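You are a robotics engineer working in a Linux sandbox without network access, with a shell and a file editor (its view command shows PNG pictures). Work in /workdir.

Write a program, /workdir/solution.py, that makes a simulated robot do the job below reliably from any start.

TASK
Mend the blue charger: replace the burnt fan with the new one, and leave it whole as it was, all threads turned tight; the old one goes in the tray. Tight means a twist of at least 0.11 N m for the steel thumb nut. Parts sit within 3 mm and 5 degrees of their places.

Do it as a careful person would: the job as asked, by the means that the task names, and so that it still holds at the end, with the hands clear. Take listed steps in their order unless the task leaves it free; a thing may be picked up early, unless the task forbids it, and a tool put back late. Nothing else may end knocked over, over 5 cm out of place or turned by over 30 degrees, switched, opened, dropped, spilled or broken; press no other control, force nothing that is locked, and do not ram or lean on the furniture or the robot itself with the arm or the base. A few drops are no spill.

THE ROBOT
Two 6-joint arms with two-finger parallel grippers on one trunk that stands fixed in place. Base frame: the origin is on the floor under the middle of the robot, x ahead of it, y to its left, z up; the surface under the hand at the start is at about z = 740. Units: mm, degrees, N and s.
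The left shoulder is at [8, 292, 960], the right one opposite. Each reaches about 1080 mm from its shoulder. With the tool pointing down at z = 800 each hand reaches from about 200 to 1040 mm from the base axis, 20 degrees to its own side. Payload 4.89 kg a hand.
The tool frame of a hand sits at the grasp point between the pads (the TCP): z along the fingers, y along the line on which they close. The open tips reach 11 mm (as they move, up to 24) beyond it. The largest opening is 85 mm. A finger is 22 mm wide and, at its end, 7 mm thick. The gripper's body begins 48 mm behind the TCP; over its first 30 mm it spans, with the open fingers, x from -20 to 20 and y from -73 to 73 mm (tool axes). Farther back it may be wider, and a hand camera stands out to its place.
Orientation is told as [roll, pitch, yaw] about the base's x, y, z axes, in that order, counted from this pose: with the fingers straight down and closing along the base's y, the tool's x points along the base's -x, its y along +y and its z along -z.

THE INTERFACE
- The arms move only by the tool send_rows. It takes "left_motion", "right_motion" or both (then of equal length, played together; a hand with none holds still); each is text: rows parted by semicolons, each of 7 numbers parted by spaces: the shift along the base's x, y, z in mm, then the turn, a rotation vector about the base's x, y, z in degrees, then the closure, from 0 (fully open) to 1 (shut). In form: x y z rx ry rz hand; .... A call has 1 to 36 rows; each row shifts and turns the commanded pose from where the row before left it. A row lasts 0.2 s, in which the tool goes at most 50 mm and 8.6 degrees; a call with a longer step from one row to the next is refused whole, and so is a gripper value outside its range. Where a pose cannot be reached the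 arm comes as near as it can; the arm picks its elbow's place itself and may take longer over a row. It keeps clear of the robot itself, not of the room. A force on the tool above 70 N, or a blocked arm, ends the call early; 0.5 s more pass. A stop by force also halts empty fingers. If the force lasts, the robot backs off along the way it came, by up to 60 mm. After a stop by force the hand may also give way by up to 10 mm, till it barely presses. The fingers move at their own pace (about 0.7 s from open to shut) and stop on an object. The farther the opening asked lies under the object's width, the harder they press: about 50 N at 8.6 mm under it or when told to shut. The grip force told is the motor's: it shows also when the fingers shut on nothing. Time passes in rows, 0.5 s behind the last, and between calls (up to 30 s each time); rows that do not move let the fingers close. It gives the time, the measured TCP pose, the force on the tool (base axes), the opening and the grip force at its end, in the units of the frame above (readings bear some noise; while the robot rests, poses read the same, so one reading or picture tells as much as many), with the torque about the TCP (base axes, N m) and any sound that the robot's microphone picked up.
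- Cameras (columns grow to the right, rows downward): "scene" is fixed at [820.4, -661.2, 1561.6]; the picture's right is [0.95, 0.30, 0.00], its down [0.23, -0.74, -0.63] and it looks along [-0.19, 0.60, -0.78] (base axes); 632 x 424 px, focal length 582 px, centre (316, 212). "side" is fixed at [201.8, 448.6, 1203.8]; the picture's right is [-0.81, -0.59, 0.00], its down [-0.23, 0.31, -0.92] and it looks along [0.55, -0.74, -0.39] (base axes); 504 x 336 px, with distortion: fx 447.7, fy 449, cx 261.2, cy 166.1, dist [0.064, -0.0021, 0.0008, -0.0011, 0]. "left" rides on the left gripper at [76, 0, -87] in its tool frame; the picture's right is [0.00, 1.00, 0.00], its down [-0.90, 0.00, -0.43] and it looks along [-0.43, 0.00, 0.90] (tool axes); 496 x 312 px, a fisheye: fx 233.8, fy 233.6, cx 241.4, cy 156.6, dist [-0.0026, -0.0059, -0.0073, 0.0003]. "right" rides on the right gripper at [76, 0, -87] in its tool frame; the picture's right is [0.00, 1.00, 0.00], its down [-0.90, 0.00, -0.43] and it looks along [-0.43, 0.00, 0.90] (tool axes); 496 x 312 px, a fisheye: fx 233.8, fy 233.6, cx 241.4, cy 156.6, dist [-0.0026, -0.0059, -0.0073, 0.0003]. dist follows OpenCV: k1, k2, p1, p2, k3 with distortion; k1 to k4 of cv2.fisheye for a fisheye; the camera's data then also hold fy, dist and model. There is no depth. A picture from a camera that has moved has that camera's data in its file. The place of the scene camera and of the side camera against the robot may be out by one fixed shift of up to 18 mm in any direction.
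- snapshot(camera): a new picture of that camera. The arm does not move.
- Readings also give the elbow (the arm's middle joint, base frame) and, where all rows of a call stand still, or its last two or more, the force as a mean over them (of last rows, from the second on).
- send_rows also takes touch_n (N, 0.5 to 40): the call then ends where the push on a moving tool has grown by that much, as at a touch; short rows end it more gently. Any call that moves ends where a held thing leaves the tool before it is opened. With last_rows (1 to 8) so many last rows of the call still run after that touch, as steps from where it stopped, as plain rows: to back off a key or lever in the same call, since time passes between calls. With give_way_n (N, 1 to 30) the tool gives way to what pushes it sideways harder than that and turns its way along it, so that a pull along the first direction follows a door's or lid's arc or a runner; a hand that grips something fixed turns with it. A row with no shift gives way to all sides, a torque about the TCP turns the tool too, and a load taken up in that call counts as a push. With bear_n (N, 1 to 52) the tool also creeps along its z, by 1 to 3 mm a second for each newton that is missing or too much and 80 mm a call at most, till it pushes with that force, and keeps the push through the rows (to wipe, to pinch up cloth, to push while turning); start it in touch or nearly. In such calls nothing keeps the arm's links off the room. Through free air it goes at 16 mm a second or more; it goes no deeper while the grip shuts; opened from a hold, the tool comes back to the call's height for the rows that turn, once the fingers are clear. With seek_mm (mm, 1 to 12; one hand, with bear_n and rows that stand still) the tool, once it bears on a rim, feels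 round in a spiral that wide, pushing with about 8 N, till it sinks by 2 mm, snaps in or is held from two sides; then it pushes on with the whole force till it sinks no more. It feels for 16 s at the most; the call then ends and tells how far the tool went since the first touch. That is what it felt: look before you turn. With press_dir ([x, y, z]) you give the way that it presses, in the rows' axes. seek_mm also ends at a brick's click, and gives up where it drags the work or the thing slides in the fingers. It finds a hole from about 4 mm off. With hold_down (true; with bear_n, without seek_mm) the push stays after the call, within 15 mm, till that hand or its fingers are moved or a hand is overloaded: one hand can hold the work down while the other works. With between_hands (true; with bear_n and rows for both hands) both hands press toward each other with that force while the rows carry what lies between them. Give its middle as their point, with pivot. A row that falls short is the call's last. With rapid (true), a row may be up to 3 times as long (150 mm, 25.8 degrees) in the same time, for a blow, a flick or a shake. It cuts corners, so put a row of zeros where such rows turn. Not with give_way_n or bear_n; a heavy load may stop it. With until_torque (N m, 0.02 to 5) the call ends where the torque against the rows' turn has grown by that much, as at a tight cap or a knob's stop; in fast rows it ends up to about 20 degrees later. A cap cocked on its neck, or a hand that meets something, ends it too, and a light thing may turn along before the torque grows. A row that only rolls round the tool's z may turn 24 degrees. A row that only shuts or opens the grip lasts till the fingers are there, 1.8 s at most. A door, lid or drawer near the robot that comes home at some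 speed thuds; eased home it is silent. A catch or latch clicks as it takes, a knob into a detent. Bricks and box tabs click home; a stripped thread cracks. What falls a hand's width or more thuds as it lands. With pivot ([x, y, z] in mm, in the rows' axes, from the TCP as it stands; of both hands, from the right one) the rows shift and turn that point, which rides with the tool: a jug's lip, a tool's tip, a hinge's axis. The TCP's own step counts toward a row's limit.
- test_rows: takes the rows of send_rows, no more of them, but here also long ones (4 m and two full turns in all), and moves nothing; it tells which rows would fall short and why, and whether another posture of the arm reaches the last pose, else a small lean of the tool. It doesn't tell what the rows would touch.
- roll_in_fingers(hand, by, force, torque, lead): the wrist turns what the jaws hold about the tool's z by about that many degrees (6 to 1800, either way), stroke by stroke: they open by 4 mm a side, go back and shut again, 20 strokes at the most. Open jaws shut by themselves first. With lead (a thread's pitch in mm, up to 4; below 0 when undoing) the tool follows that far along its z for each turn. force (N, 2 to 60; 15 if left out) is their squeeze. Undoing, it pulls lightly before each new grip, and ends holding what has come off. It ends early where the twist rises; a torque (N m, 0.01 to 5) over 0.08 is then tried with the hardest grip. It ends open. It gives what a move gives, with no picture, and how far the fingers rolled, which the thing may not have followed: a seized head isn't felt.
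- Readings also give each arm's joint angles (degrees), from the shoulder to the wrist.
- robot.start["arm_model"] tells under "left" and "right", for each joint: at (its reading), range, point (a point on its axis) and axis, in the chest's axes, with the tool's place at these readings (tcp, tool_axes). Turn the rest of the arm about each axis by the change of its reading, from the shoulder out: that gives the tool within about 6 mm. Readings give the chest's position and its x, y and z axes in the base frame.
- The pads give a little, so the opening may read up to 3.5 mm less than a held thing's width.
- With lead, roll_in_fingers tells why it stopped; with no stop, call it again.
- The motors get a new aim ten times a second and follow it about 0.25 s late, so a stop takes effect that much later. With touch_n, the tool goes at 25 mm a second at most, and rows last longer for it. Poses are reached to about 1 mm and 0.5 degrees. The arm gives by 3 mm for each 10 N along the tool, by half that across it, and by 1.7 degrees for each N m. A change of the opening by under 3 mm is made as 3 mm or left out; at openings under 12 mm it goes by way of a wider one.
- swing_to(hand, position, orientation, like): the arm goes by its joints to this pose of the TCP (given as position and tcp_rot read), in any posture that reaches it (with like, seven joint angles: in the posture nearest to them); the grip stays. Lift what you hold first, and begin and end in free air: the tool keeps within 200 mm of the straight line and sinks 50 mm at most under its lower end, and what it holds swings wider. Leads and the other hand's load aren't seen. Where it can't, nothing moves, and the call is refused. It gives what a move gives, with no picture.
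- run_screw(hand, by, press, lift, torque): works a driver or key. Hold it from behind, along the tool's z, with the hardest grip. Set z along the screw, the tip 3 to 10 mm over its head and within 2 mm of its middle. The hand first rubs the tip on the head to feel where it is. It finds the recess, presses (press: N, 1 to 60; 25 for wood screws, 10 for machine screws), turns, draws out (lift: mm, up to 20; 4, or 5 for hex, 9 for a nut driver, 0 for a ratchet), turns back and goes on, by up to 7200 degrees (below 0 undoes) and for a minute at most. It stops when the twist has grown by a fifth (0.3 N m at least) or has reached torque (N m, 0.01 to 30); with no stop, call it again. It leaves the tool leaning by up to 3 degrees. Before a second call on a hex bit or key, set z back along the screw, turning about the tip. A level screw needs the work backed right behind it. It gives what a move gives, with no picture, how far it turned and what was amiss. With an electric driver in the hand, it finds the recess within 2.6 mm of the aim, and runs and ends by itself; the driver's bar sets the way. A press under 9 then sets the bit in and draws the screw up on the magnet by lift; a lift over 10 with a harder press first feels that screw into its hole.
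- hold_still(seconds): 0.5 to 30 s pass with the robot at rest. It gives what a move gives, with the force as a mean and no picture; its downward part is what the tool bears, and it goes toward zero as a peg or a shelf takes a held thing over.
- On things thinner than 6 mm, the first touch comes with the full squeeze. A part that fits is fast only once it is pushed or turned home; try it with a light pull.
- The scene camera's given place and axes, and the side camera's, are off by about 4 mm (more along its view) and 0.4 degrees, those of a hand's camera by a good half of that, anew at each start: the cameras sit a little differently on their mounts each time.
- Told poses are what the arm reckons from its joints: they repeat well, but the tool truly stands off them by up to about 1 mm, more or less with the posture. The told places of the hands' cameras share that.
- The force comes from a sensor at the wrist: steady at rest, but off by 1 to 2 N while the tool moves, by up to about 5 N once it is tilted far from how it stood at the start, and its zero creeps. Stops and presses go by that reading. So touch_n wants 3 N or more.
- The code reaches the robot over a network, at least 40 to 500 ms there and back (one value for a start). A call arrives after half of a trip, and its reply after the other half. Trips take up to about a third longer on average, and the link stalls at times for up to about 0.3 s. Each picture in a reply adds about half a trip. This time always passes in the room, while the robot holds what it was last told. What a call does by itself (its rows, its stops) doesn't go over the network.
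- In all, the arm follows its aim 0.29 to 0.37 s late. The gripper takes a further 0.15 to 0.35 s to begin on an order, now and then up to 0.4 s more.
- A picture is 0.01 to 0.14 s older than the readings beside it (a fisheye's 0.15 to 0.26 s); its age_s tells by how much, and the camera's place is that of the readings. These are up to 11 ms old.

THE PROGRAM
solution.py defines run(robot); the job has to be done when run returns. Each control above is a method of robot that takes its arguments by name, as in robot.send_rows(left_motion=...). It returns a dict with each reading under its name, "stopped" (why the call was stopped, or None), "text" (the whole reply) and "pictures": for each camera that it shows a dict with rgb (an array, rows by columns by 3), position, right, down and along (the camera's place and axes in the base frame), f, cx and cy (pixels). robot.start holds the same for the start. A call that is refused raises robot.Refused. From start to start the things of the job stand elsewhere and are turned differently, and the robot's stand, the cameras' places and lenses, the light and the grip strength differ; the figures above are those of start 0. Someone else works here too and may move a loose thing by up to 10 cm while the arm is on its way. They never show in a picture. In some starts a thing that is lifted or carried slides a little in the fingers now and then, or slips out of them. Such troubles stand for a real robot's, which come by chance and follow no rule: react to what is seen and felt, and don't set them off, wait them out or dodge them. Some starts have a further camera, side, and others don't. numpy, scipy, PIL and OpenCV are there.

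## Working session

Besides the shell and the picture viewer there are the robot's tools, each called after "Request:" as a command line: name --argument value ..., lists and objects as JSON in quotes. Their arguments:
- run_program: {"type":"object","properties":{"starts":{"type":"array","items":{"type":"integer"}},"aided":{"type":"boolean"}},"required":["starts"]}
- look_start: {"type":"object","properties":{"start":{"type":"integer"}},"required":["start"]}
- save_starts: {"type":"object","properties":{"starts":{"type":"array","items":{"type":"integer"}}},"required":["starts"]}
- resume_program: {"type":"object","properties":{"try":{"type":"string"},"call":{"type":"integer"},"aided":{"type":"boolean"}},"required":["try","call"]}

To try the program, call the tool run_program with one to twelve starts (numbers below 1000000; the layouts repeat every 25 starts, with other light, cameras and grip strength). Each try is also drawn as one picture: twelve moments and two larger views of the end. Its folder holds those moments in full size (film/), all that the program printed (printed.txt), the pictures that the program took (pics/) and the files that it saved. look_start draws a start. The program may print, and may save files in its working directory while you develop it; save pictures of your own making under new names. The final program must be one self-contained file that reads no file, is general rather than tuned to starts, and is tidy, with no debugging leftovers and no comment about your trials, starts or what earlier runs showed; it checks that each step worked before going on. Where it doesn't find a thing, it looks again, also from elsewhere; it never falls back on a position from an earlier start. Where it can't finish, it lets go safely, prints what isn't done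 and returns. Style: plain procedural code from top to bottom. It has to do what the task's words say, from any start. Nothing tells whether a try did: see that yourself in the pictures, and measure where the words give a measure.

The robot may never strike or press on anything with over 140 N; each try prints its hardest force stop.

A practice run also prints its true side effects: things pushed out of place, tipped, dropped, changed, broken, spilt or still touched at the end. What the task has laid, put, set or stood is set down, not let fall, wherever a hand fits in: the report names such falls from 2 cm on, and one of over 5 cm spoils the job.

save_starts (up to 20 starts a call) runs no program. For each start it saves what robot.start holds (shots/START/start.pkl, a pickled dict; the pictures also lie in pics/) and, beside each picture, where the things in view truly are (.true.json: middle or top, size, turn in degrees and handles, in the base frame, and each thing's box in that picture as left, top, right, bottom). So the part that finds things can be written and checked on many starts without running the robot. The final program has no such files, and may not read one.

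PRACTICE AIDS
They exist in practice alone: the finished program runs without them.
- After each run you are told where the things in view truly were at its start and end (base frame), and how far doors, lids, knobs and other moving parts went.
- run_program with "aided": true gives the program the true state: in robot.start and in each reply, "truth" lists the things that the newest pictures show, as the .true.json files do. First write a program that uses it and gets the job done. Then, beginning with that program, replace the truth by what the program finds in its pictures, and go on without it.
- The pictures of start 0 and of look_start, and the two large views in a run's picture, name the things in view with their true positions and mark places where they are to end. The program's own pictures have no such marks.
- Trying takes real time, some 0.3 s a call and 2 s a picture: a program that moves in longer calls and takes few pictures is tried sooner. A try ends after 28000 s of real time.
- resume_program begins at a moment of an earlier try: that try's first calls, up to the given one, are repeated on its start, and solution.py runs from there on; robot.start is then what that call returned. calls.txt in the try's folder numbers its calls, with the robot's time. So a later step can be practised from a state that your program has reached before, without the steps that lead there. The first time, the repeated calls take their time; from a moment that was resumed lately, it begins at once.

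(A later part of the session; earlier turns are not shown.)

View /workdir/v/a.png

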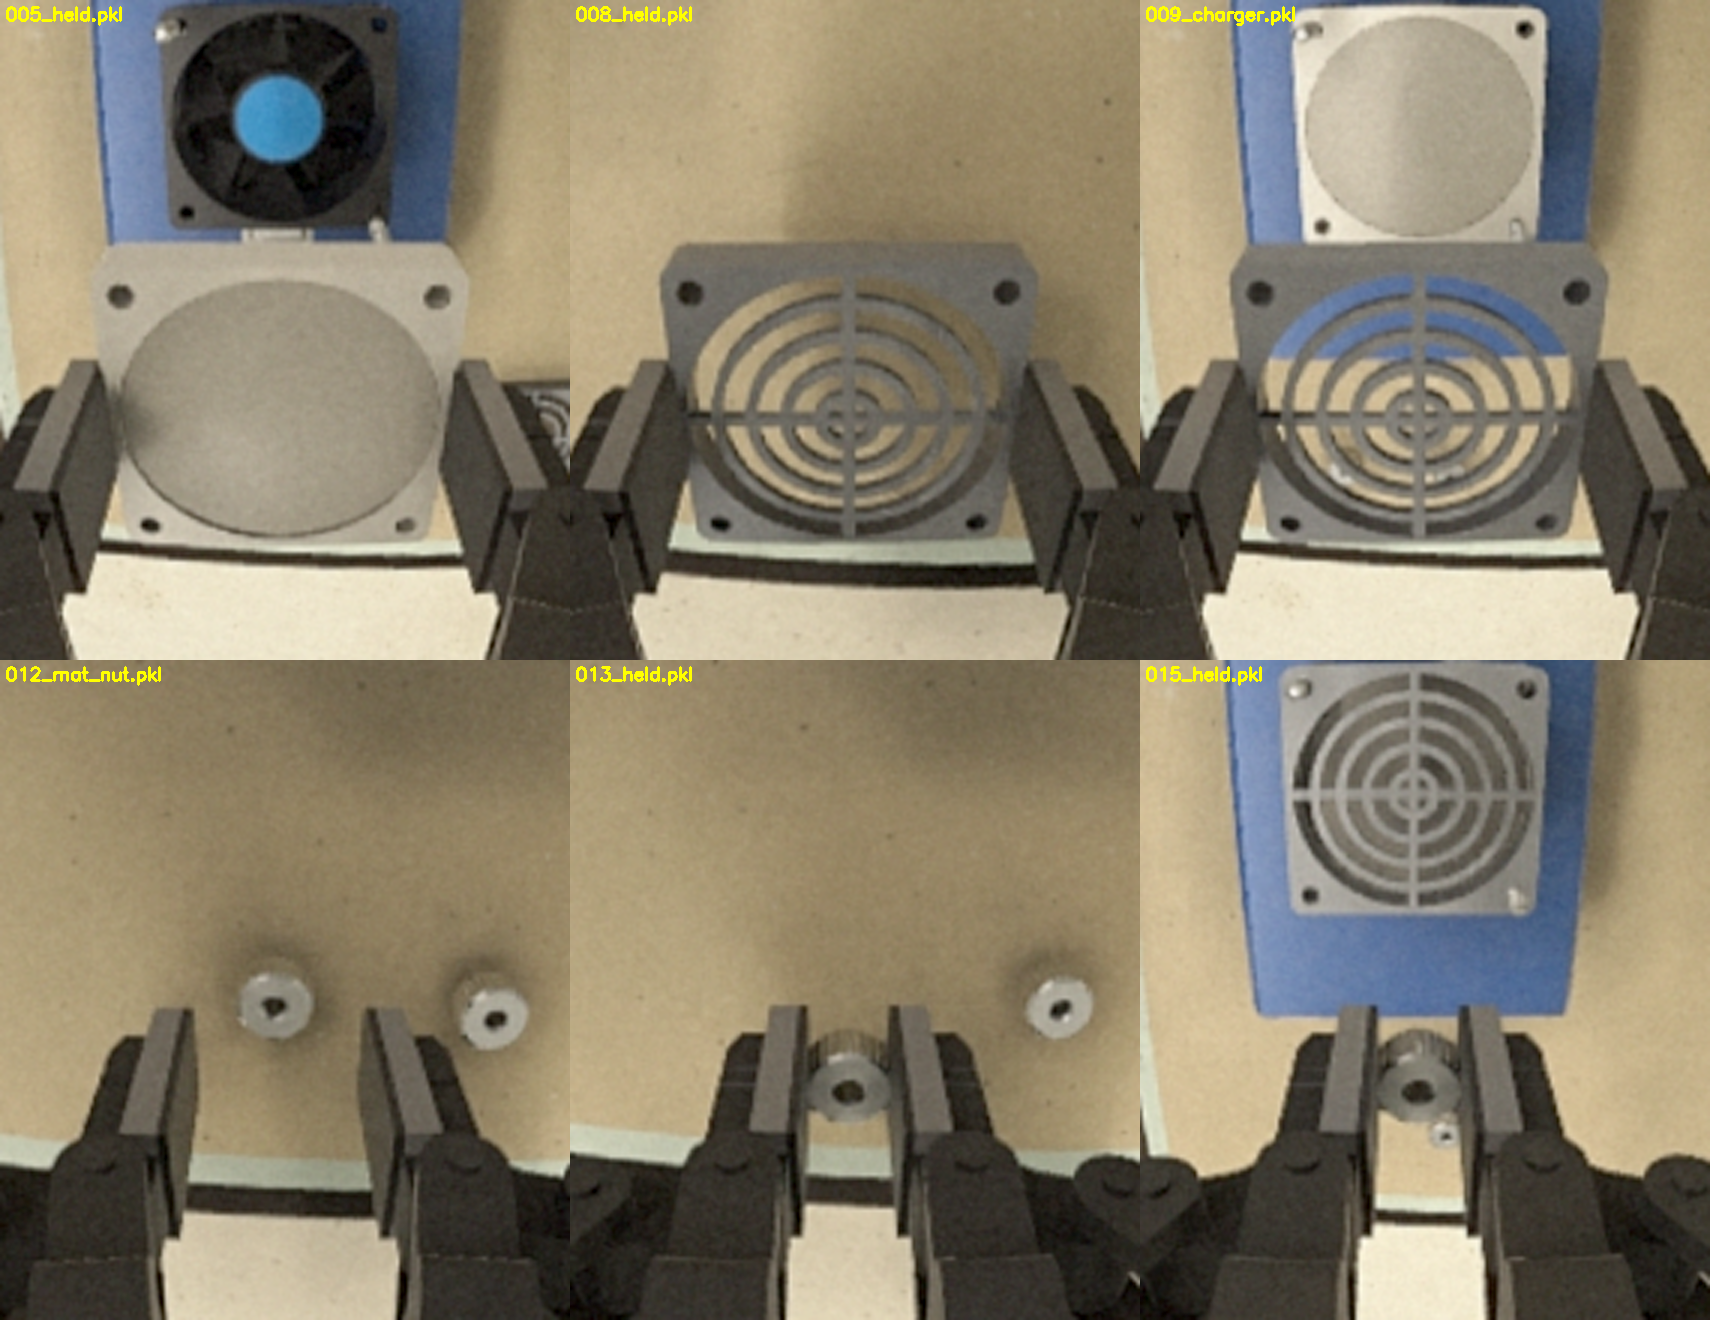

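```bash
cd /workdir/dev && cat p1_head.py p2_motion.py
```

```text
"""Replace the burnt fan of the blue charger, with the right arm and its hand camera.

Lengths are in mm and angles in degrees. A pose is a pair (place, axes). The frame of a
part lies in the middle of its underside, that of the charger in the middle of its top;
x points to the plug and its socket.
"""
import math

import cv2
import numpy as np
from scipy.optimize import least_squares
from scipy.spatial.transform import Rotation

MAT_Z = 742.0
DECK_Z = MAT_Z + 56.0
STUD_Z = DECK_Z + 51.5
STUDS = ((-25.0, -25.0, 0.0), (25.0, 25.0, 0.0))
HEIGHT = {'old fan': 25.0, 'new fan': 25.0, 'filter': 10.0, 'guard': 8.0, 'nut': 14.0, 'charger': 0.0, 'tray': 24.0}
SEAT_Z = {'old fan': DECK_Z, 'new fan': DECK_Z, 'filter': DECK_Z + 25, 'guard': DECK_Z + 35, 'nut': DECK_Z + 43}
TRAVEL_Z = 900.0
AREA_MIDDLE, AREA_HALF, CELL = (750.0, -80.0), 450.0, 2.5
FULLY_OPEN = 85.0
HAND_LENGTH = 242.0
ARM_LENGTH = 920.0
LEFT_PARKED = (450.0, 480.0, 1080.0)
TOOL_DOWN = np.diag([-1.0, 1.0, -1.0])

state = {}


class Failed(Exception):
    """A step could not be done."""


def kind(name):
    return name.rstrip(' 12')


# ---------------------------------------------------------------- geometry

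def turn(rotvec):
    return Rotation.from_rotvec(np.asarray(rotvec, float), degrees=True).as_matrix()


def turn_of(axes):
    return Rotation.from_matrix(axes).as_rotvec(degrees=True)


def about_z(angle):
    return turn([0, 0, angle])


def wrap(angle, period=360.0):
    return (angle + period / 2) % period - period / 2


def flat_pose(x, y, z, yaw):
    return np.array([x, y, z], float), about_z(yaw)


def yaw_of(pose):
    return math.degrees(math.atan2(pose[1][1, 0], pose[1][0, 0]))


def tilt_of(pose):
    return math.degrees(math.acos(min(1.0, abs(pose[1][2, 2]))))


def place(pose, points):
    return np.asarray(points, float) @ pose[1].T + pose[0]


def local(pose, points):
    return (np.asarray(points, float) - pose[0]) @ pose[1]


def compose(a, b):
    return place(a, b[0]), a[1] @ b[1]


def relative(a, b):
    """Pose b in the frame of pose a."""
    return local(a, b[0]), a[1].T @ b[1]


def nudged(pose, change):
    """A pose after a shift and a turn, both in the base's axes."""
    return pose[0] + change[:3], turn(change[3:]) @ pose[1]


def tip_reach(width):
    """How far the finger tips stand beyond the TCP at this opening."""
    return float(np.interp(width, [0, 18, 25, 40, 60, 70, 85], [23.7, 23.6, 23.3, 21.9, 18.4, 15.8, 11.0]))



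# ---------------------------------------------------------------- motion
# The hand's pose has its z upward, so that its yaw and tilt read like those of a part.

def note(reply):
    """Keep the newest readings of the right hand."""
    axes = Rotation.from_euler('xyz', reply['right_tcp_rot'], degrees=True).as_matrix()
    state.update(reply=reply, hand=(np.array(reply['right_position'], float), axes), width=reply['right_grip_width'],
                 wrist=reply['right_joint angles'][-1])
    if reply.get('stopped') or 'aim' not in state:
        state['aim'] = state['hand']
    return reply


def send(robot, steps, **options):
    """Play rows of shift and turn at the opening last asked. Tells whether they were stopped."""
    steps = np.diff(np.round(np.cumsum(steps, 0), 1), axis=0, prepend=0)
    closure = 1 - state['opening'] / FULLY_OPEN
    text = '; '.join(' '.join('%.1f' % value for value in step) + ' %.3f' % closure for step in steps)
    for step in steps:
        state['aim'] = nudged(state['aim'], step)
    return bool(note(robot.send_rows(right_motion=text, **options))['stopped'])


def set_fingers(robot, opening):
    state['opening'] = opening
    send(robot, [np.zeros(6)])


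def wrist_turn(goal):
    """The turn about z that takes the hand to this pose, and the wrist joint's angle there."""
    now, then = state['hand'][0] - state['shoulder'], goal[0] - state['shoulder']
    unturned = state['wrist'] + math.degrees(math.atan2(then[1], then[0]) - math.atan2(now[1], now[0]))
    wrist = wrap(unturned - yaw_of(goal) + yaw_of(state['hand']))
    return unturned - wrist, wrist


def stretch(pose):
    """How far from the shoulder this pose of the hand puts the wrist."""
    return np.linalg.norm(place(pose, [0, 0, HAND_LENGTH]) - state['shoulder'])


def within_reach(pose):
    """The pose itself or, where that is too far, the same with the hand leaning outward."""
    outward = pose[0] - state['shoulder']
    axis = np.array([outward[1], -outward[0], 0]) / math.hypot(outward[0], outward[1])
    for angle in np.arange(0, 35, 0.5):
        leaning = pose[0], turn(angle * axis) @ pose[1]
        if stretch(leaning) <= ARM_LENGTH:
            break
    return leaning


def move(robot, goal, step=45.0, rest=1, **options):
    """Go straight to a pose of the hand. Tells whether something stopped it on the way."""
    start = aim = state['aim']
    spin = wrist_turn(goal)[0] + wrap(yaw_of(state['hand']) - yaw_of(start))
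    lean = turn_of(goal[1] @ (about_z(spin) @ start[1]).T)
    shift = goal[0] - start[0]
    count = max(1, math.ceil(np.linalg.norm(shift) / step), math.ceil((abs(spin) + np.linalg.norm(lean)) / 8.2))
    steps = []
    for part in np.arange(1, count + 1) / count:
        axes = turn(part * lean) @ about_z(part * spin) @ start[1]
        steps.append(np.round(np.r_[start[0] + part * shift - aim[0], turn_of(axes @ aim[1].T)], 1))
        aim = nudged(aim, steps[-1])
    steps += [np.zeros(6)] * rest
    for first in range(0, len(steps), 36):
        if send(robot, steps[first:first + 36], **options):
            return True
    if not options and np.linalg.norm(goal[0] - state['hand'][0]) > 5:
        state['aim'] = state['hand']
        raise Failed('the hand could not reach %s' % np.round(goal[0]))
    return False


def move_z(robot, z, **options):
    aim = state['aim']
    return move(robot, (np.r_[aim[0][:2], z], aim[1]), **options)


def line_up(robot, goal, within=0.3):
    """Go to a pose close by, and correct what the arm's friction leaves over."""
    move(robot, goal)
    for _ in range(6):
        miss = np.r_[goal[0] - state['hand'][0], turn_of(goal[1] @ state['hand'][1].T)]
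        if math.hypot(miss[0], miss[1]) <= within and np.abs(miss[3:]).max() <= 0.4:
            break
        send(robot, [0.6 * miss, np.zeros(6)])


def travel(robot, goal, height=TRAVEL_Z):
    """Go up, across and down to a pose in free air. Tells whether something stopped the hand."""
    aim, height = state['aim'], max(height, goal[0][2])
    way = [(np.r_[aim[0][:2], height], aim[1])] if aim[0][2] < height - 3 else []
    if goal[0][2] < height:
        way.append((np.r_[goal[0][:2], height], goal[1]))
    return any(move(robot, within_reach(pose), rest=0) for pose in way) or move(robot, within_reach(goal))


def park_left_arm(robot):
    shift = np.array(LEFT_PARKED) - state['reply']['left_position']
    count = math.ceil(np.linalg.norm(shift) / 40)
    note(robot.send_rows(left_motion='; '.join(['%.1f %.1f %.1f 0 0 0 0' % tuple(shift / count)] * count)))
```

```bash
cd /workdir/dev && cat p3_vision.py p4_find.py
```

```text
# ---------------------------------------------------------------- cameras

def mounted(picture, mount):
    """The camera of a picture, put right by the mount's error (shift, turn; camera axes)."""
    axes = Rotation.from_matrix(np.array([picture['right'], picture['down'], picture['along']]).T).as_matrix()
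    return {'pose': (np.array(picture['position']) + axes @ mount[:3], axes @ turn(mount[3:])),
            'focal': np.array([picture['f'], picture.get('fy', picture['f'])]),
            'centre': np.array([picture['cx'], picture['cy']]),
            'fisheye': picture.get('model') == 'fisheye',
            'dist': np.array(picture.get('dist', np.zeros(5)), float)}


def make_view(picture, tool, width, mount):
    """A picture with its camera, the hand's pose and the channels that edges are sought in."""
    view = mounted(picture, mount)
    rgb = picture['rgb'].astype(np.float32)
    smooth = cv2.GaussianBlur(rgb, (0, 0), 0.6)
    grey = smooth.mean(2)
    view.update(picture=picture, tool=tool, width=width, rgb=rgb, soft=cv2.GaussianBlur(rgb, (0, 0), 1.1), boxes=[],
                channels=np.dstack([grey, smooth[..., 2] - smooth[..., 0]]))
    return view


def look(robot):
    picture = robot.snapshot(camera='right')['pictures']['right']
    hand = state['hand']
    return make_view(picture, (hand[0], hand[1] @ TOOL_DOWN), state['width'], state['mount'])


def project(view, points):
    q = local(view['pose'], points)
    k = view['dist']
    if view['fisheye']:
        r = np.hypot(q[..., 0], q[..., 1]) + 1e-9
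        t = np.arctan2(r, q[..., 2])
        s = t * t
        scale = np.where(t < 1.4, t * (1 + s * (k[0] + s * (k[1] + s * (k[2] + s * k[3])))), 9.0) / r
        uv = q[..., :2] * scale[..., None]
    else:
        uv = q[..., :2] / np.maximum(q[..., 2:], 1.0)
        u, v = uv[..., 0], uv[..., 1]
        s = np.minimum(u * u + v * v, 3.0)
        radial = 1 + s * (k[0] + s * (k[1] + s * k[4]))
        uv = np.stack([u * radial + 2 * k[2] * u * v + k[3] * (s + 2 * u * u),
                       v * radial + k[2] * (s + 2 * v * v) + 2 * k[3] * u * v], -1)
    return uv * view['focal'] + view['centre']


def sample(image, uv):
    uv = uv.astype(np.float32)
    return cv2.remap(image, uv[..., 0], uv[..., 1], cv2.INTER_CUBIC, borderMode=cv2.BORDER_REPLICATE)


def behind_box(view, points, pose, low, high):
    """Which points a box (corners low and high in the frame of pose) hides from the camera."""
    eye = local(pose, view['pose'][0])
    ray = local(pose, points) - eye
    ray = np.where(np.abs(ray) < 1e-9, 1e-9, ray)
    a, b = (np.array(low) - eye) / ray, (np.array(high) - eye) / ray
    enter, leave = np.minimum(a, b).max(-1), np.maximum(a, b).min(-1)
    return (enter < leave) & (enter < 1) & (leave > 0)


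def visible(view, points, boxes=()):
    """Which points lie in the picture, with neither the gripper nor one of the boxes before them."""
    uv = project(view, points)
    rows, cols = view['rgb'].shape[:2]
    seen = (uv[..., 0] > 4) & (uv[..., 0] < cols - 5) & (uv[..., 1] > 4) & (uv[..., 1] < rows - 5)
    seen &= np.linalg.norm((uv - view['centre']) / view['focal'], axis=-1) < 1.0
    gap, tip = view['width'] / 2 - 0.5, tip_reach(view['width']) + 2
    hand = [((-13, gap, -50), (13, gap + 12, tip)), ((-21, gap + 3, -70), (21, 82, tip - 30))]
    hand += [((a[0], -b[1], a[2]), (b[0], -a[1], b[2])) for a, b in hand] + [((-21, -82, -90), (21, 82, -47))]
    for box in [(view['tool'], low, high) for low, high in hand] + view['boxes'] + list(boxes):
        seen &= ~behind_box(view, points, *box)
    return seen


def plane_grid(pose, half, step):
    """Points of a square patch of a pose's xy plane; x runs along the columns, y along the rows."""
    ticks = np.arange(-half, half + step / 2, step)
    x, y = np.meshgrid(ticks, ticks)
    return place(pose, np.stack([x, y, np.zeros_like(x)], -1))


# ---------------------------------------------------------------- edge models
# A row of a model is one point of an edge: place (3), normal in the part's plane (2), how the
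# picture changes along that normal, and when the edge counts.

BRIGHTER, DARKER, LESS_BLUE, BLUER, ANY_CHANGE = range(5)
ALWAYS, WALL_HIDDEN = range(2)


def ring(x, y, z, radius, change, when=ALWAYS, count=None):
    a = np.linspace(0, 2 * math.pi, count or max(14, int(3.5 * radius)), endpoint=False) + 0.1
    return np.array([[x + radius * c, y + radius * s, z, c, s, change, when] for c, s in zip(np.cos(a), np.sin(a))])


def frame(x0, x1, y0, y1, z, change, when=ALWAYS, corner=3.0):
    rows = []
    for x in np.arange(x0 + corner, x1 - corner + 0.01, 2.0):
        rows += [[x, y0, z, 0, -1, change, when], [x, y1, z, 0, 1, change, when]]
    for y in np.arange(y0 + corner, y1 - corner + 0.01, 2.0):
        rows += [[x0, y, z, -1, 0, change, when], [x1, y, z, 1, 0, change, when]]
    return np.array(rows)


def corner_holes(z, signs=((1, 1), (-1, -1), (1, -1), (-1, 1))):
    return np.vstack([ring(25 * x, 25 * y, z, 2.05, BRIGHTER, count=20) for x, y in signs])


def grille(z):
    rows = np.vstack([ring(0, 0, z, r + 1.15 * side, DARKER if side > 0 else BRIGHTER) for r in (11, 17, 23) for side in (-1, 1)])
    rows = rows[np.abs(rows[:, :2]).min(1) > 2.5]
    bars = []
    for along in (-26, -20, -14, -8, 8, 14, 20, 26):
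        for side in (-1, 1):
            bars += [[along, 1.15 * side, z, 0, side, DARKER, ALWAYS], [1.15 * side, along, z, side, 0, DARKER, ALWAYS]]
    return np.vstack([rows, bars])


def square(z, change):
    return frame(-30, 30, -30, 30, z, change, WALL_HIDDEN, 5)


FREE_CORNERS = ((1, -1), (-1, 1))
CASE = frame(-87.7, 87.7, -54.0, 54.0, -4, LESS_BLUE, WALL_HIDDEN, 7)
LABEL = frame(-81.3, -40.6, -18.3, 18.3, -0.4, BLUER)
HUB = ring(0, 0, 23.6, 11.25, LESS_BLUE)
BORE = ring(0, 0, 14, 2.25, BRIGHTER, count=20)
LOOSE_MODELS = {
    'guard': np.vstack([corner_holes(8.5), square(8, ANY_CHANGE)]),
    'filter': np.vstack([corner_holes(10), square(10, ANY_CHANGE)]),
    'new fan': np.vstack([corner_holes(25), square(25, BRIGHTER), HUB]),
    'old fan': np.vstack([corner_holes(25), square(25, ANY_CHANGE)]),
    'nut': np.vstack([BORE, ring(0, 0, 14, 7.8, ANY_CHANGE, WALL_HIDDEN)]),
}
STACK_MODELS = {
    None: ring(0, 0, 0.2, 26.7, BLUER),
    'old fan': corner_holes(25, FREE_CORNERS),
    'new fan': np.vstack([corner_holes(25, FREE_CORNERS), HUB]),
    'filter': corner_holes(35, FREE_CORNERS),
    'guard': np.vstack([corner_holes(43.5, FREE_CORNERS), grille(43.3)]),
}


def in_sight(view, model, pose, boxes=()):
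    """The rows of a model whose edges can be seen at this pose."""
    points = place(pose, model[:, :3])
    normals = model[:, 3:5] @ pose[1][:, :2].T
    facing = np.sum((view['pose'][0] - points) * normals, 1)
    use = visible(view, points + 1.5 * normals, boxes) & visible(view, points - 1.5 * normals, boxes)
    return model[use & np.choose(model[:, 6].astype(int), [True, facing < 0])]


def changes(kinds, step):
    """Steps in the picture's channels, each read as the kind of change that its edge should show."""
    grey, blue = step[..., 0], step[..., 1]
    return np.choose(kinds.astype(int), [grey, -grey, -blue, blue, np.hypot(grey, blue)])


def best_match(view, model, pose, ranges, boxes=()):
    """Try a grid of poses round this one: ranges gives the shifts along its axes and the turns about them.

    Gives the pose at which the model's edges show best, and how well, up to 1."""
    model = in_sight(view, model, pose, boxes)
    if len(model) < 12:
        return pose, 0.0
    grid = np.stack(np.meshgrid(*ranges), -1).reshape(-1, 6).astype(float)
    turns = turn(grid[:, 3:])
    sides = []
    for side in (-1.2, 1.2):
        points = model[:, :3] + side * np.pad(model[:, 3:5], ((0, 0), (0, 1)))
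        points = np.einsum('gij,pj->gpi', turns, points) + grid[:, None, :3]
        sides.append(sample(view['channels'], project(view, place(pose, points))))
    level = (sides[0][..., 0] + sides[1][..., 0]) / 2 + 10
    scores = np.tanh(changes(model[:, 5], sides[1] - sides[0]) / (0.25 * level)).mean(1)
    best = scores.argmax()
    return compose(pose, (grid[best, :3], turns[best])), float(scores[best])


def match_edges(view, model, pose, reach, boxes=()):
    """Seek each model point's edge in the picture, within reach pixels along its normal.

    Gives the rows of the model that are in sight, their pixels, the normals there and the edges' strengths."""
    model = in_sight(view, model, pose, boxes)
    points, normals = place(pose, model[:, :3]), model[:, 3:5] @ pose[1][:, :2].T
    if not len(model):
        return model, np.zeros((0, 2)), np.zeros((0, 2)), np.zeros(0)
    uv = project(view, points)
    across = (project(view, points + 0.2 * np.cross(pose[1][:, 2], normals)) - uv)[:, ::-1] * [1, -1]
    across *= np.sign(np.sum(across * (project(view, points + 0.2 * normals) - uv), 1))[:, None]
    across /= np.linalg.norm(across, axis=1, keepdims=True) + 1e-12
    steps = np.arange(-reach - 0.75, reach + 0.76, 0.25)
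    profile = sample(view['channels'], uv[:, None] + steps[None, :, None] * across[:, None])
    response, steps = changes(model[:, 5:6], profile[:, 4:] - profile[:, :-4]), steps[2:-2]
    peak = (response[:, 1:-1] >= response[:, :-2]) & (response[:, 1:-1] >= response[:, 2:])
    score = np.where(peak, response[:, 1:-1] * (1 - 0.4 * (steps[1:-1] / reach) ** 2), 0)
    best, rows = score.argmax(1) + 1, np.arange(len(model))
    before, top, after = (response[rows, best + k] for k in (-1, 0, 1))
    shift = steps[best] + 0.25 * np.clip(0.5 * (after - before) / (2 * top - before - after + 1e-6), -1, 1)
    return model, uv + shift[:, None] * across, across, np.where(score.max(1) > 0, top, 0)


def misses(view, pose, matches):
    """How far, in pixels, the model's points lie from the edges matched to them."""
    model, pixels, across, _ = matches
    return np.sum((project(view, place(pose, model[:, :3])) - pixels) * across, 1)


def fit_edges(view, model, pose, spread, boxes=(), reaches=(3, 2, 2)):
    """Fit a pose to the picture. spread tells how far it may be off along and about its own axes.

    Gives the pose and the share of the points in sight that found their edge."""
    def changed(by):
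        return compose(pose, (by[:3], turn(by[3:])))

    spread = np.maximum(np.array(spread, float), 1e-3)
    change = np.zeros(6)
    for reach in reaches:
        matches = match_edges(view, model, changed(change), reach, boxes)
        if len(matches[0]) < 12:
            return pose, 0.0
        trust = np.clip(matches[3] / 8, 0, 1) ** 2
        for width in (reach, 0.6 * reach, 0.45 * reach):
            miss = misses(view, changed(change), matches)
            slopes = np.column_stack([(misses(view, changed(change + 0.01 * e), matches) - miss) / 0.01 for e in np.eye(6)])
            weight = trust * np.clip(1 - (miss / (1.5 * width)) ** 2, 0, 1) ** 2 / 0.4 ** 2
            normal = slopes.T @ (weight[:, None] * slopes) + np.diag(spread ** -2)
            change -= np.linalg.solve(normal, slopes.T @ (weight * miss) + change / spread ** 2)
    good = (np.abs(misses(view, changed(change), matches)) < 0.8) & (matches[3] > 2)
    return changed(change), float(good.mean())


# ---------------------------------------------------------------- colours
# How a thing looks from above: height above its frame, half length, half width, colour, yaws to try.

LOOKS = {
    'charger': (0, 88, 54, 'blue', range(0, 180, 5)),
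    'tray': (13, 52, 60, 'yellow', range(0, 180, 4)),
    'new fan': (20, 30, 30, 'black', range(0, 90, 6)),
    'old fan': (20, 30, 30, 'brown', range(0, 90, 6)),
    'filter': (8, 30, 30, 'pale', range(0, 90, 6)),
    'guard': (7, 30, 30, 'pale', range(0, 90, 6)),
    'nut': (12, 8, 8, 'pale', [0]),
}


def tones(rgb):
    """Lightness, coolness and greenness, on a scale where the light's colour only adds a constant."""
    red, green, blue = np.moveaxis(np.log(np.maximum(rgb, 0) + 4), -1, 0)
    return np.stack([green, blue - red, green - (red + blue) / 2], -1)


def ramp(value, low, high):
    return np.clip((value - low) / (high - low), 0, 1)


def colours(view, points):
    """How much each point looks like each colour, judged against the mat's."""
    light, cool, green = np.moveaxis(tones(sample(view['soft'], project(view, points))) - state['mat'], -1, 0)
    lit = ramp(light, -1.5, -1.1)
    hub = ramp(cool, 0.9, 1.2) * ramp(green, 0.02, 0.1)
    return {'mat': lit * ramp(np.hypot(cool, 2 * green), 0.26, 0.16),
            'blue': ramp(cool, 0.55, 0.8) * ramp(light, -2.0, -1.6),
            'yellow': ramp(cool, -0.4, -0.7) * ramp(green, 0.15, 0.3),
            'black': np.maximum(1 - lit, hub),
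            'brown': ramp(light, -0.5, -0.9) * ramp(cool, 0.4, 0.2),
            'pale': lit * ramp(cool, 0.04, 0.24) * ramp(cool, 0.9, 0.7)}


def area_grid(z):
    return plane_grid(flat_pose(*AREA_MIDDLE, z, 0), AREA_HALF, CELL)


def learn_mat(views):
    """The mat's colour is the commonest one in the middle of the work area."""
    points = plane_grid(flat_pose(*AREA_MIDDLE, MAT_Z, 0), 170, 4)
    seen = np.vstack([tones(sample(view['soft'], project(view, points)))[visible(view, points)] for view in views])
    seen = seen[(seen[:, 0] > math.log(45)) & (seen[:, 1] > -1) & (seen[:, 1] < 0.3)]
    tone = np.median(seen, 0)
    for width in (0.2, 0.12, 0.08):
        tone = np.median(seen[np.abs(seen[:, 1] - tone[1]) < width], 0)
    state['mat'] = tone


def search(view, name, z):
    """The place in a picture that looks most like this thing standing at height z: its pose and a score."""
    top, half_x, half_y, colour, yaws = LOOKS[kind(name)]
    points = area_grid(z + top)
    seen = visible(view, points).astype(np.float32)
    found = colours(view, points)
    like, mat = found[colour] * seen, found['mat'] * seen
    for other, pose in state['things'].items():
        if other != name and LOOKS[kind(other)][3] == colour:
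            like *= np.linalg.norm(points[..., :2] - pose[0][:2], axis=-1) > 1.5 * LOOKS[kind(other)][1]
    best = None, 0.0
    for yaw in yaws:
        patch = plane_grid(flat_pose(0, 0, 0, -yaw), CELL * math.ceil(math.hypot(half_x + 16, half_y + 16) / CELL), CELL)
        beyond = np.maximum(np.abs(patch[..., 0]) - half_x, np.abs(patch[..., 1]) - half_y)
        inside = ramp(beyond, CELL / 2, -CELL / 2)
        around = ramp(beyond, 16, 16 - CELL) - inside
        share = [cv2.filter2D(image.astype(np.float32), -1, zone / zone.sum(), borderType=cv2.BORDER_CONSTANT)
                 for image, zone in ((like, inside), (like, around), (mat, around))]
        scores = (share[0] - share[1]) * (0.3 + 0.7 * share[2])
        cell = np.unravel_index(scores.argmax(), scores.shape)
        if scores[cell] > best[1]:
            best = flat_pose(*points[cell][:2], z, yaw), float(scores[cell])
    return best
```

```bash
cd /workdir/dev && cat harness.py lib.py mk.sh pr.sh t10.py t11.py t14.py; ls; ls ../runs
```

```text
# ---- development harness
import pickle
_n = [0]
def look(robot, tag=''):
    r = robot.snapshot(camera='right')
    picture = r['pictures']['right']
    _n[0] += 1
    state['truth'] = r.get('truth')
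    pickle.dump(dict(pic=picture, read={k: v for k, v in state['reply'].items() if k not in ('pictures', 'truth', 'arm_model')}, truth=r.get('truth'), mount=state['mount']), open('%03d_%s.pkl' % (_n[0], tag), 'wb'))
    hand = state['hand']
    return make_view(picture, (hand[0], hand[1] @ TOOL_DOWN), state['width'], state['mount'])

def brief(tag):
    r = state['reply']
    print(tag, 't', r['clock'], r['right_position'], r['right_tcp_rot'], 'F', r['right_force'], 'T', r['right_ft_torque'], 'w', r['right_grip_width'], r['right_finger_force'], 'stop', (r['stopped'] or '')[:150], r.get('sound', ''))

def thing(name, truth=None):
    t = truth or state['truth']
    t = t['things'] if isinstance(t, dict) else t
    return [x for x in t if x['name'] == name and 'centre' in x]

def tr(names):
    t = state['reply'].get('truth') or state['truth']
    for n in names:
        for x in thing(n, t):
            print('    ', n, x['centre'], x['yaw'], x['tilt'], x['foot_top_z'])

def begin(robot, opening=FULLY_OPEN):
    state.clear()
    state.update(opening=opening, mount=np.zeros(6))
    state['shoulder'] = np.array([60., -420, 960])
    note(robot.start)
np.set_printoptions(precision=2, suppress=True, linewidth=200)
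import pickle,glob,os
_d=os.path.dirname(os.path.abspath(__file__))
for f in ['p1_head.py','p2_motion.py','p3_vision.py','p4_find.py']:
    if os.path.exists(_d+'/'+f): exec(compile(open(_d+'/'+f).read(),f,'exec'))
np.set_printoptions(precision=2,suppress=True,linewidth=200)
def load(f,mount=np.zeros(6)):
    d=pickle.load(open(f,'rb')); r=d['read']
    tool=(np.array(r['right_position']),Rotation.from_euler('xyz',r['right_tcp_rot'],degrees=True).as_matrix()@TOOL_DOWN)
    v=make_view(d['pic'],tool,r['right_grip_width'],mount); v['truth']=d.get('truth'); v['tag']=d.get('tag'); v['extra']=d
    return v
def draw(view,items,sc=3,box=None):
    im=cv2.resize((255*(view['rgb'][...,::-1]/255)**0.75).astype(np.uint8),None,fx=sc,fy=sc,interpolation=cv2.INTER_CUBIC)
    for model,pose,boxes in items:
        m=match_edges(view,model,pose,2,boxes)
        if not len(m[0]): continue
        e=misses(view,pose,m); uv=project(view,place(pose,m[0][:,:3]))
        for u,x,s in zip(uv,e,m[3]):
            cv2.circle(im,tuple(int(round(t)) for t in (u+0.5)*sc-0.5),1,(0,255,0) if abs(x)<0.8 and s>2 else (0,0,255),-1)
    if box: im=im[box[1]*sc:box[3]*sc,box[0]*sc:box[2]*sc]
    return np.ascontiguousarray(im)
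def sheet(ims,cols,out='/workdir/v/a.png'):
    ims=list(ims)
    while len(ims)%cols: ims.append(ims[0]*0)
    cv2.imwrite(out,np.vstack([np.hstack(ims[k:k+cols]) for k in range(0,len(ims),cols)]))
#!/bin/bash
# usage: mk.sh experiment.py
cd /workdir/dev; cat p1_head.py p2_motion.py p3_vision.py $(ls p4_find.py p5_job.py 2>/dev/null) harness.py "$@" > ../solution.py; python3 -m py_compile ../solution.py
#!/bin/bash
sed 's/stopped in row \([0-9]*\) (right hand): the force on the tool changed.*/TOUCH\1/' /workdir/runs/$1*/printed.txt
from lib import *
def T(v,n):
    t=v['truth']; t=t['things'] if isinstance(t,dict) else t
    r=[x for x in t if x['name']==n and 'centre' in x]
    return r
if __name__=='__main__':
  for f in sorted(glob.glob('../runs/010_start49/*.pkl')):
    v=load(f); print(f[-14:],v['tool'][0],[x['centre'] for x in T(v,'new fan')],v['extra']['read']['clock'])
  def feat(c): return np.array([np.log(c[1]),np.log(c[2]/c[0]),np.log(c[1]/np.sqrt(c[0]*c[2]))])
  for d in sorted(glob.glob('../runs/009*')+glob.glob('../runs/010*')):
    v=load(glob.glob(d+'/003*.pkl')[0]); c=T(v,'blue charger')[0]; C=flat_pose(*c['centre'][:2],798,c['yaw'])
    def col(v,pts): return np.median(sample(v['rgb'],project(v,np.array(pts)[None]))[0],0)+2
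    o=load(glob.glob(d+'/001*.pkl')[0])
    G=plane_grid(flat_pose(700,-120,742,0),130,4).reshape(-1,3); m=col(o,G[visible(o,G)]); M=feat(m)
    s='%s mat %s'%(d[-2:],m.astype(int))
    s+=' blue %s'%(feat(col(v,place(C,[[x,y,0] for x in (-70,-50) for y in (-40,-30,30,40)])))-M)
    s+=' guard %s'%(feat(col(v,place(C,[[x,y,43] for x,y in ((-27,20),(-20,27),(27,-20),(20,-27),(-22,21))])))-M)
    try:
        w=load(glob.glob(d+'/011*.pkl')[0]); t=T(w,'tray')[0]; s+=' tray %s'%(feat(col(w,plane_grid(flat_pose(*t['centre'][:2],746,0),25,5).reshape(-1,3)))-M)
        w=load(glob.glob(d+'/012*.pkl')[0]); t=T(w,'new fan')[0]; F=flat_pose(*t['centre'][:2],766,t['yaw']); s+=' hub %s'%(feat(col(w,plane_grid((place(F,[-4.5,0,0]),F[1]),4,1).reshape(-1,3)))-M)
        s+=' black %s'%(feat(col(w,place(F,[[-4.5+20*np.cos(a),20*np.sin(a),0] for a in range(20)])))-M)
    except IndexError: pass
    print(s)
from t10 import *
FREE=((1,-1),(-1,1))
parts={'label':MODELS['label'],'grille':grille(43),'holes':corner_holes(43,FREE),
 'nuthole':np.vstack([ring(s,s,57,2.4,BRIGHTER,count=20) for s in (-25,25)]),
 'nutrim':np.vstack([ring(s,s,57,8,ANY_CHANGE,WALL_HIDDEN) for s in (-25,25)])}
def boxes(C): return [(C,(-31,-31,0),(31,31,42))]+[(C,(s-8,s-8,43),(s+8,s+8,56.5)) for s in (-25,25)]
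model=np.vstack([parts['label'],parts['grille'],parts['holes']])
def calib(V,C,extra=False):
    x=np.zeros(12)
    Ms=[]
    for v in V:
        P,q,n=fit_edges(v,np.vstack([MODELS['label'],MODELS['case']]),C,[5,5,0,0,0,3],boxes(C),(8,5,3))
        P,q,n=fit_edges(v,model,P,[2,2,3,.3,.3,1],boxes(P),(3,2,2))
        Ms.append(match_edges(v,model,P,2,boxes(P)))
    def poses(x):
        P=nudged(C,np.r_[x[6:8],0,0,0,x[8]]); return P,nudged(P,np.r_[x[9:11],0,0,0,x[11]])
    def res(x):
        P,G=poses(x); out=[]
        for v,m in zip(V,Ms):
            w=mounted(v['picture'],x[:6]); out.append(np.where(m[0][:,2]>20,misses(w,G,m),misses(w,P,m))*np.clip(m[3]/8,0,1))
        return np.concatenate(out+[x[:3]/2.5,x[3:6]/0.15,x[9:]/0.5])
    s=least_squares(res,x,loss='soft_l1',f_scale=0.3)
    return s.x,poses(s.x),np.sqrt(np.mean(s.fun**2))
if __name__=='__main__':
  out={}
  for d in sorted(glob.glob('../runs/009*')+glob.glob('../runs/010*')):
    F=sorted(glob.glob(d+'/*_ch?.pkl')); V=[load(f) for f in F]; c=T(V[0],'blue charger')[0]; C=flat_pose(*c['centre'][:2],798,c['yaw'])
    x,(P,G),r=calib(V,C); x,(P,G),r=calib([load(f,x[:6]) for f in F],P); out[d]=(x[:6],P,G)
    V=[load(f,x[:6]) for f in F]
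    e=np.array([np.r_[local(P,(p:=fit_edges(v,model,P,[2,2,0,0,0,1],boxes(P),(2,2))[0])[0])[:2],yaw_of(p)-yaw_of(P)] for v in V])
    print(d[-2:],'mount',x[:6],'dC',x[6:9],'guard',local(P,G[0])[:2],'%.2f'%x[11],'rms %.2f'%r,'sd',e.std(0))
  pickle.dump(out,open('cal.pkl','wb'))
from t10 import *
import time
NM={'charger':'blue charger','tray':'tray','new fan':'new fan'}
ims=[]
for d in sorted(glob.glob('../runs/009*')+glob.glob('../runs/010*')):
    V=[load(f) for f in sorted(glob.glob(d+'/*_out?.pkl'))]
    learn_mat(V); state['things']={}
    s='%s %s'%(d[-2:],state['mat'])
    for n in NM:
        tr=[t for v in V for t in T(v,NM[n])][0]; s+=' | '
        for v in V:
            p,sc=search(v,n,798 if n=='charger' else 742)
            s+=' %.2f(%3.0f,%3.0f)'%(sc,np.linalg.norm(p[0][:2]-tr['centre'][:2]),wrap(yaw_of(p)-tr['yaw'],90 if n=='new fan' else 180)) if p else ' none'
    print(s)
    G=area_grid(742); b=0
    for v in V: b=np.maximum(b,colours(v,G)['mat']*visible(v,G))
    ims.append((b*255).astype(np.uint8))
sheet(ims,4)
base.py
big.pkl
c1.py
cal.pkl
crop.py
e1.py
e10.py
e2.py
e3.py
e4.py
e5.py
e6.py
e7.py
e8.py
e9.py
harness.py
lib.py
mk.sh
mount0.npy
p1_head.py
p2_motion.py
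p3_vision.py
p4_find.py
pr.sh
show.py
t1.py
t10.py
t11.py
t12.py
t13.py
t14.py
t2.py
t3.py
t4.py
t5.py
t6.py
t7.py
t8.py
t9.py
003_start0
004_start0
005_start0
006_start0
007_start0
008_start0
009_start26
009_start27
009_start28
009_start29
010_start25
010_start30
010_start31
010_start32
010_start34
010_start35
010_start36
010_start40
010_start42
010_start43
010_start47
010_start49
011_start0
012_start0
013_start0
014_start0
```

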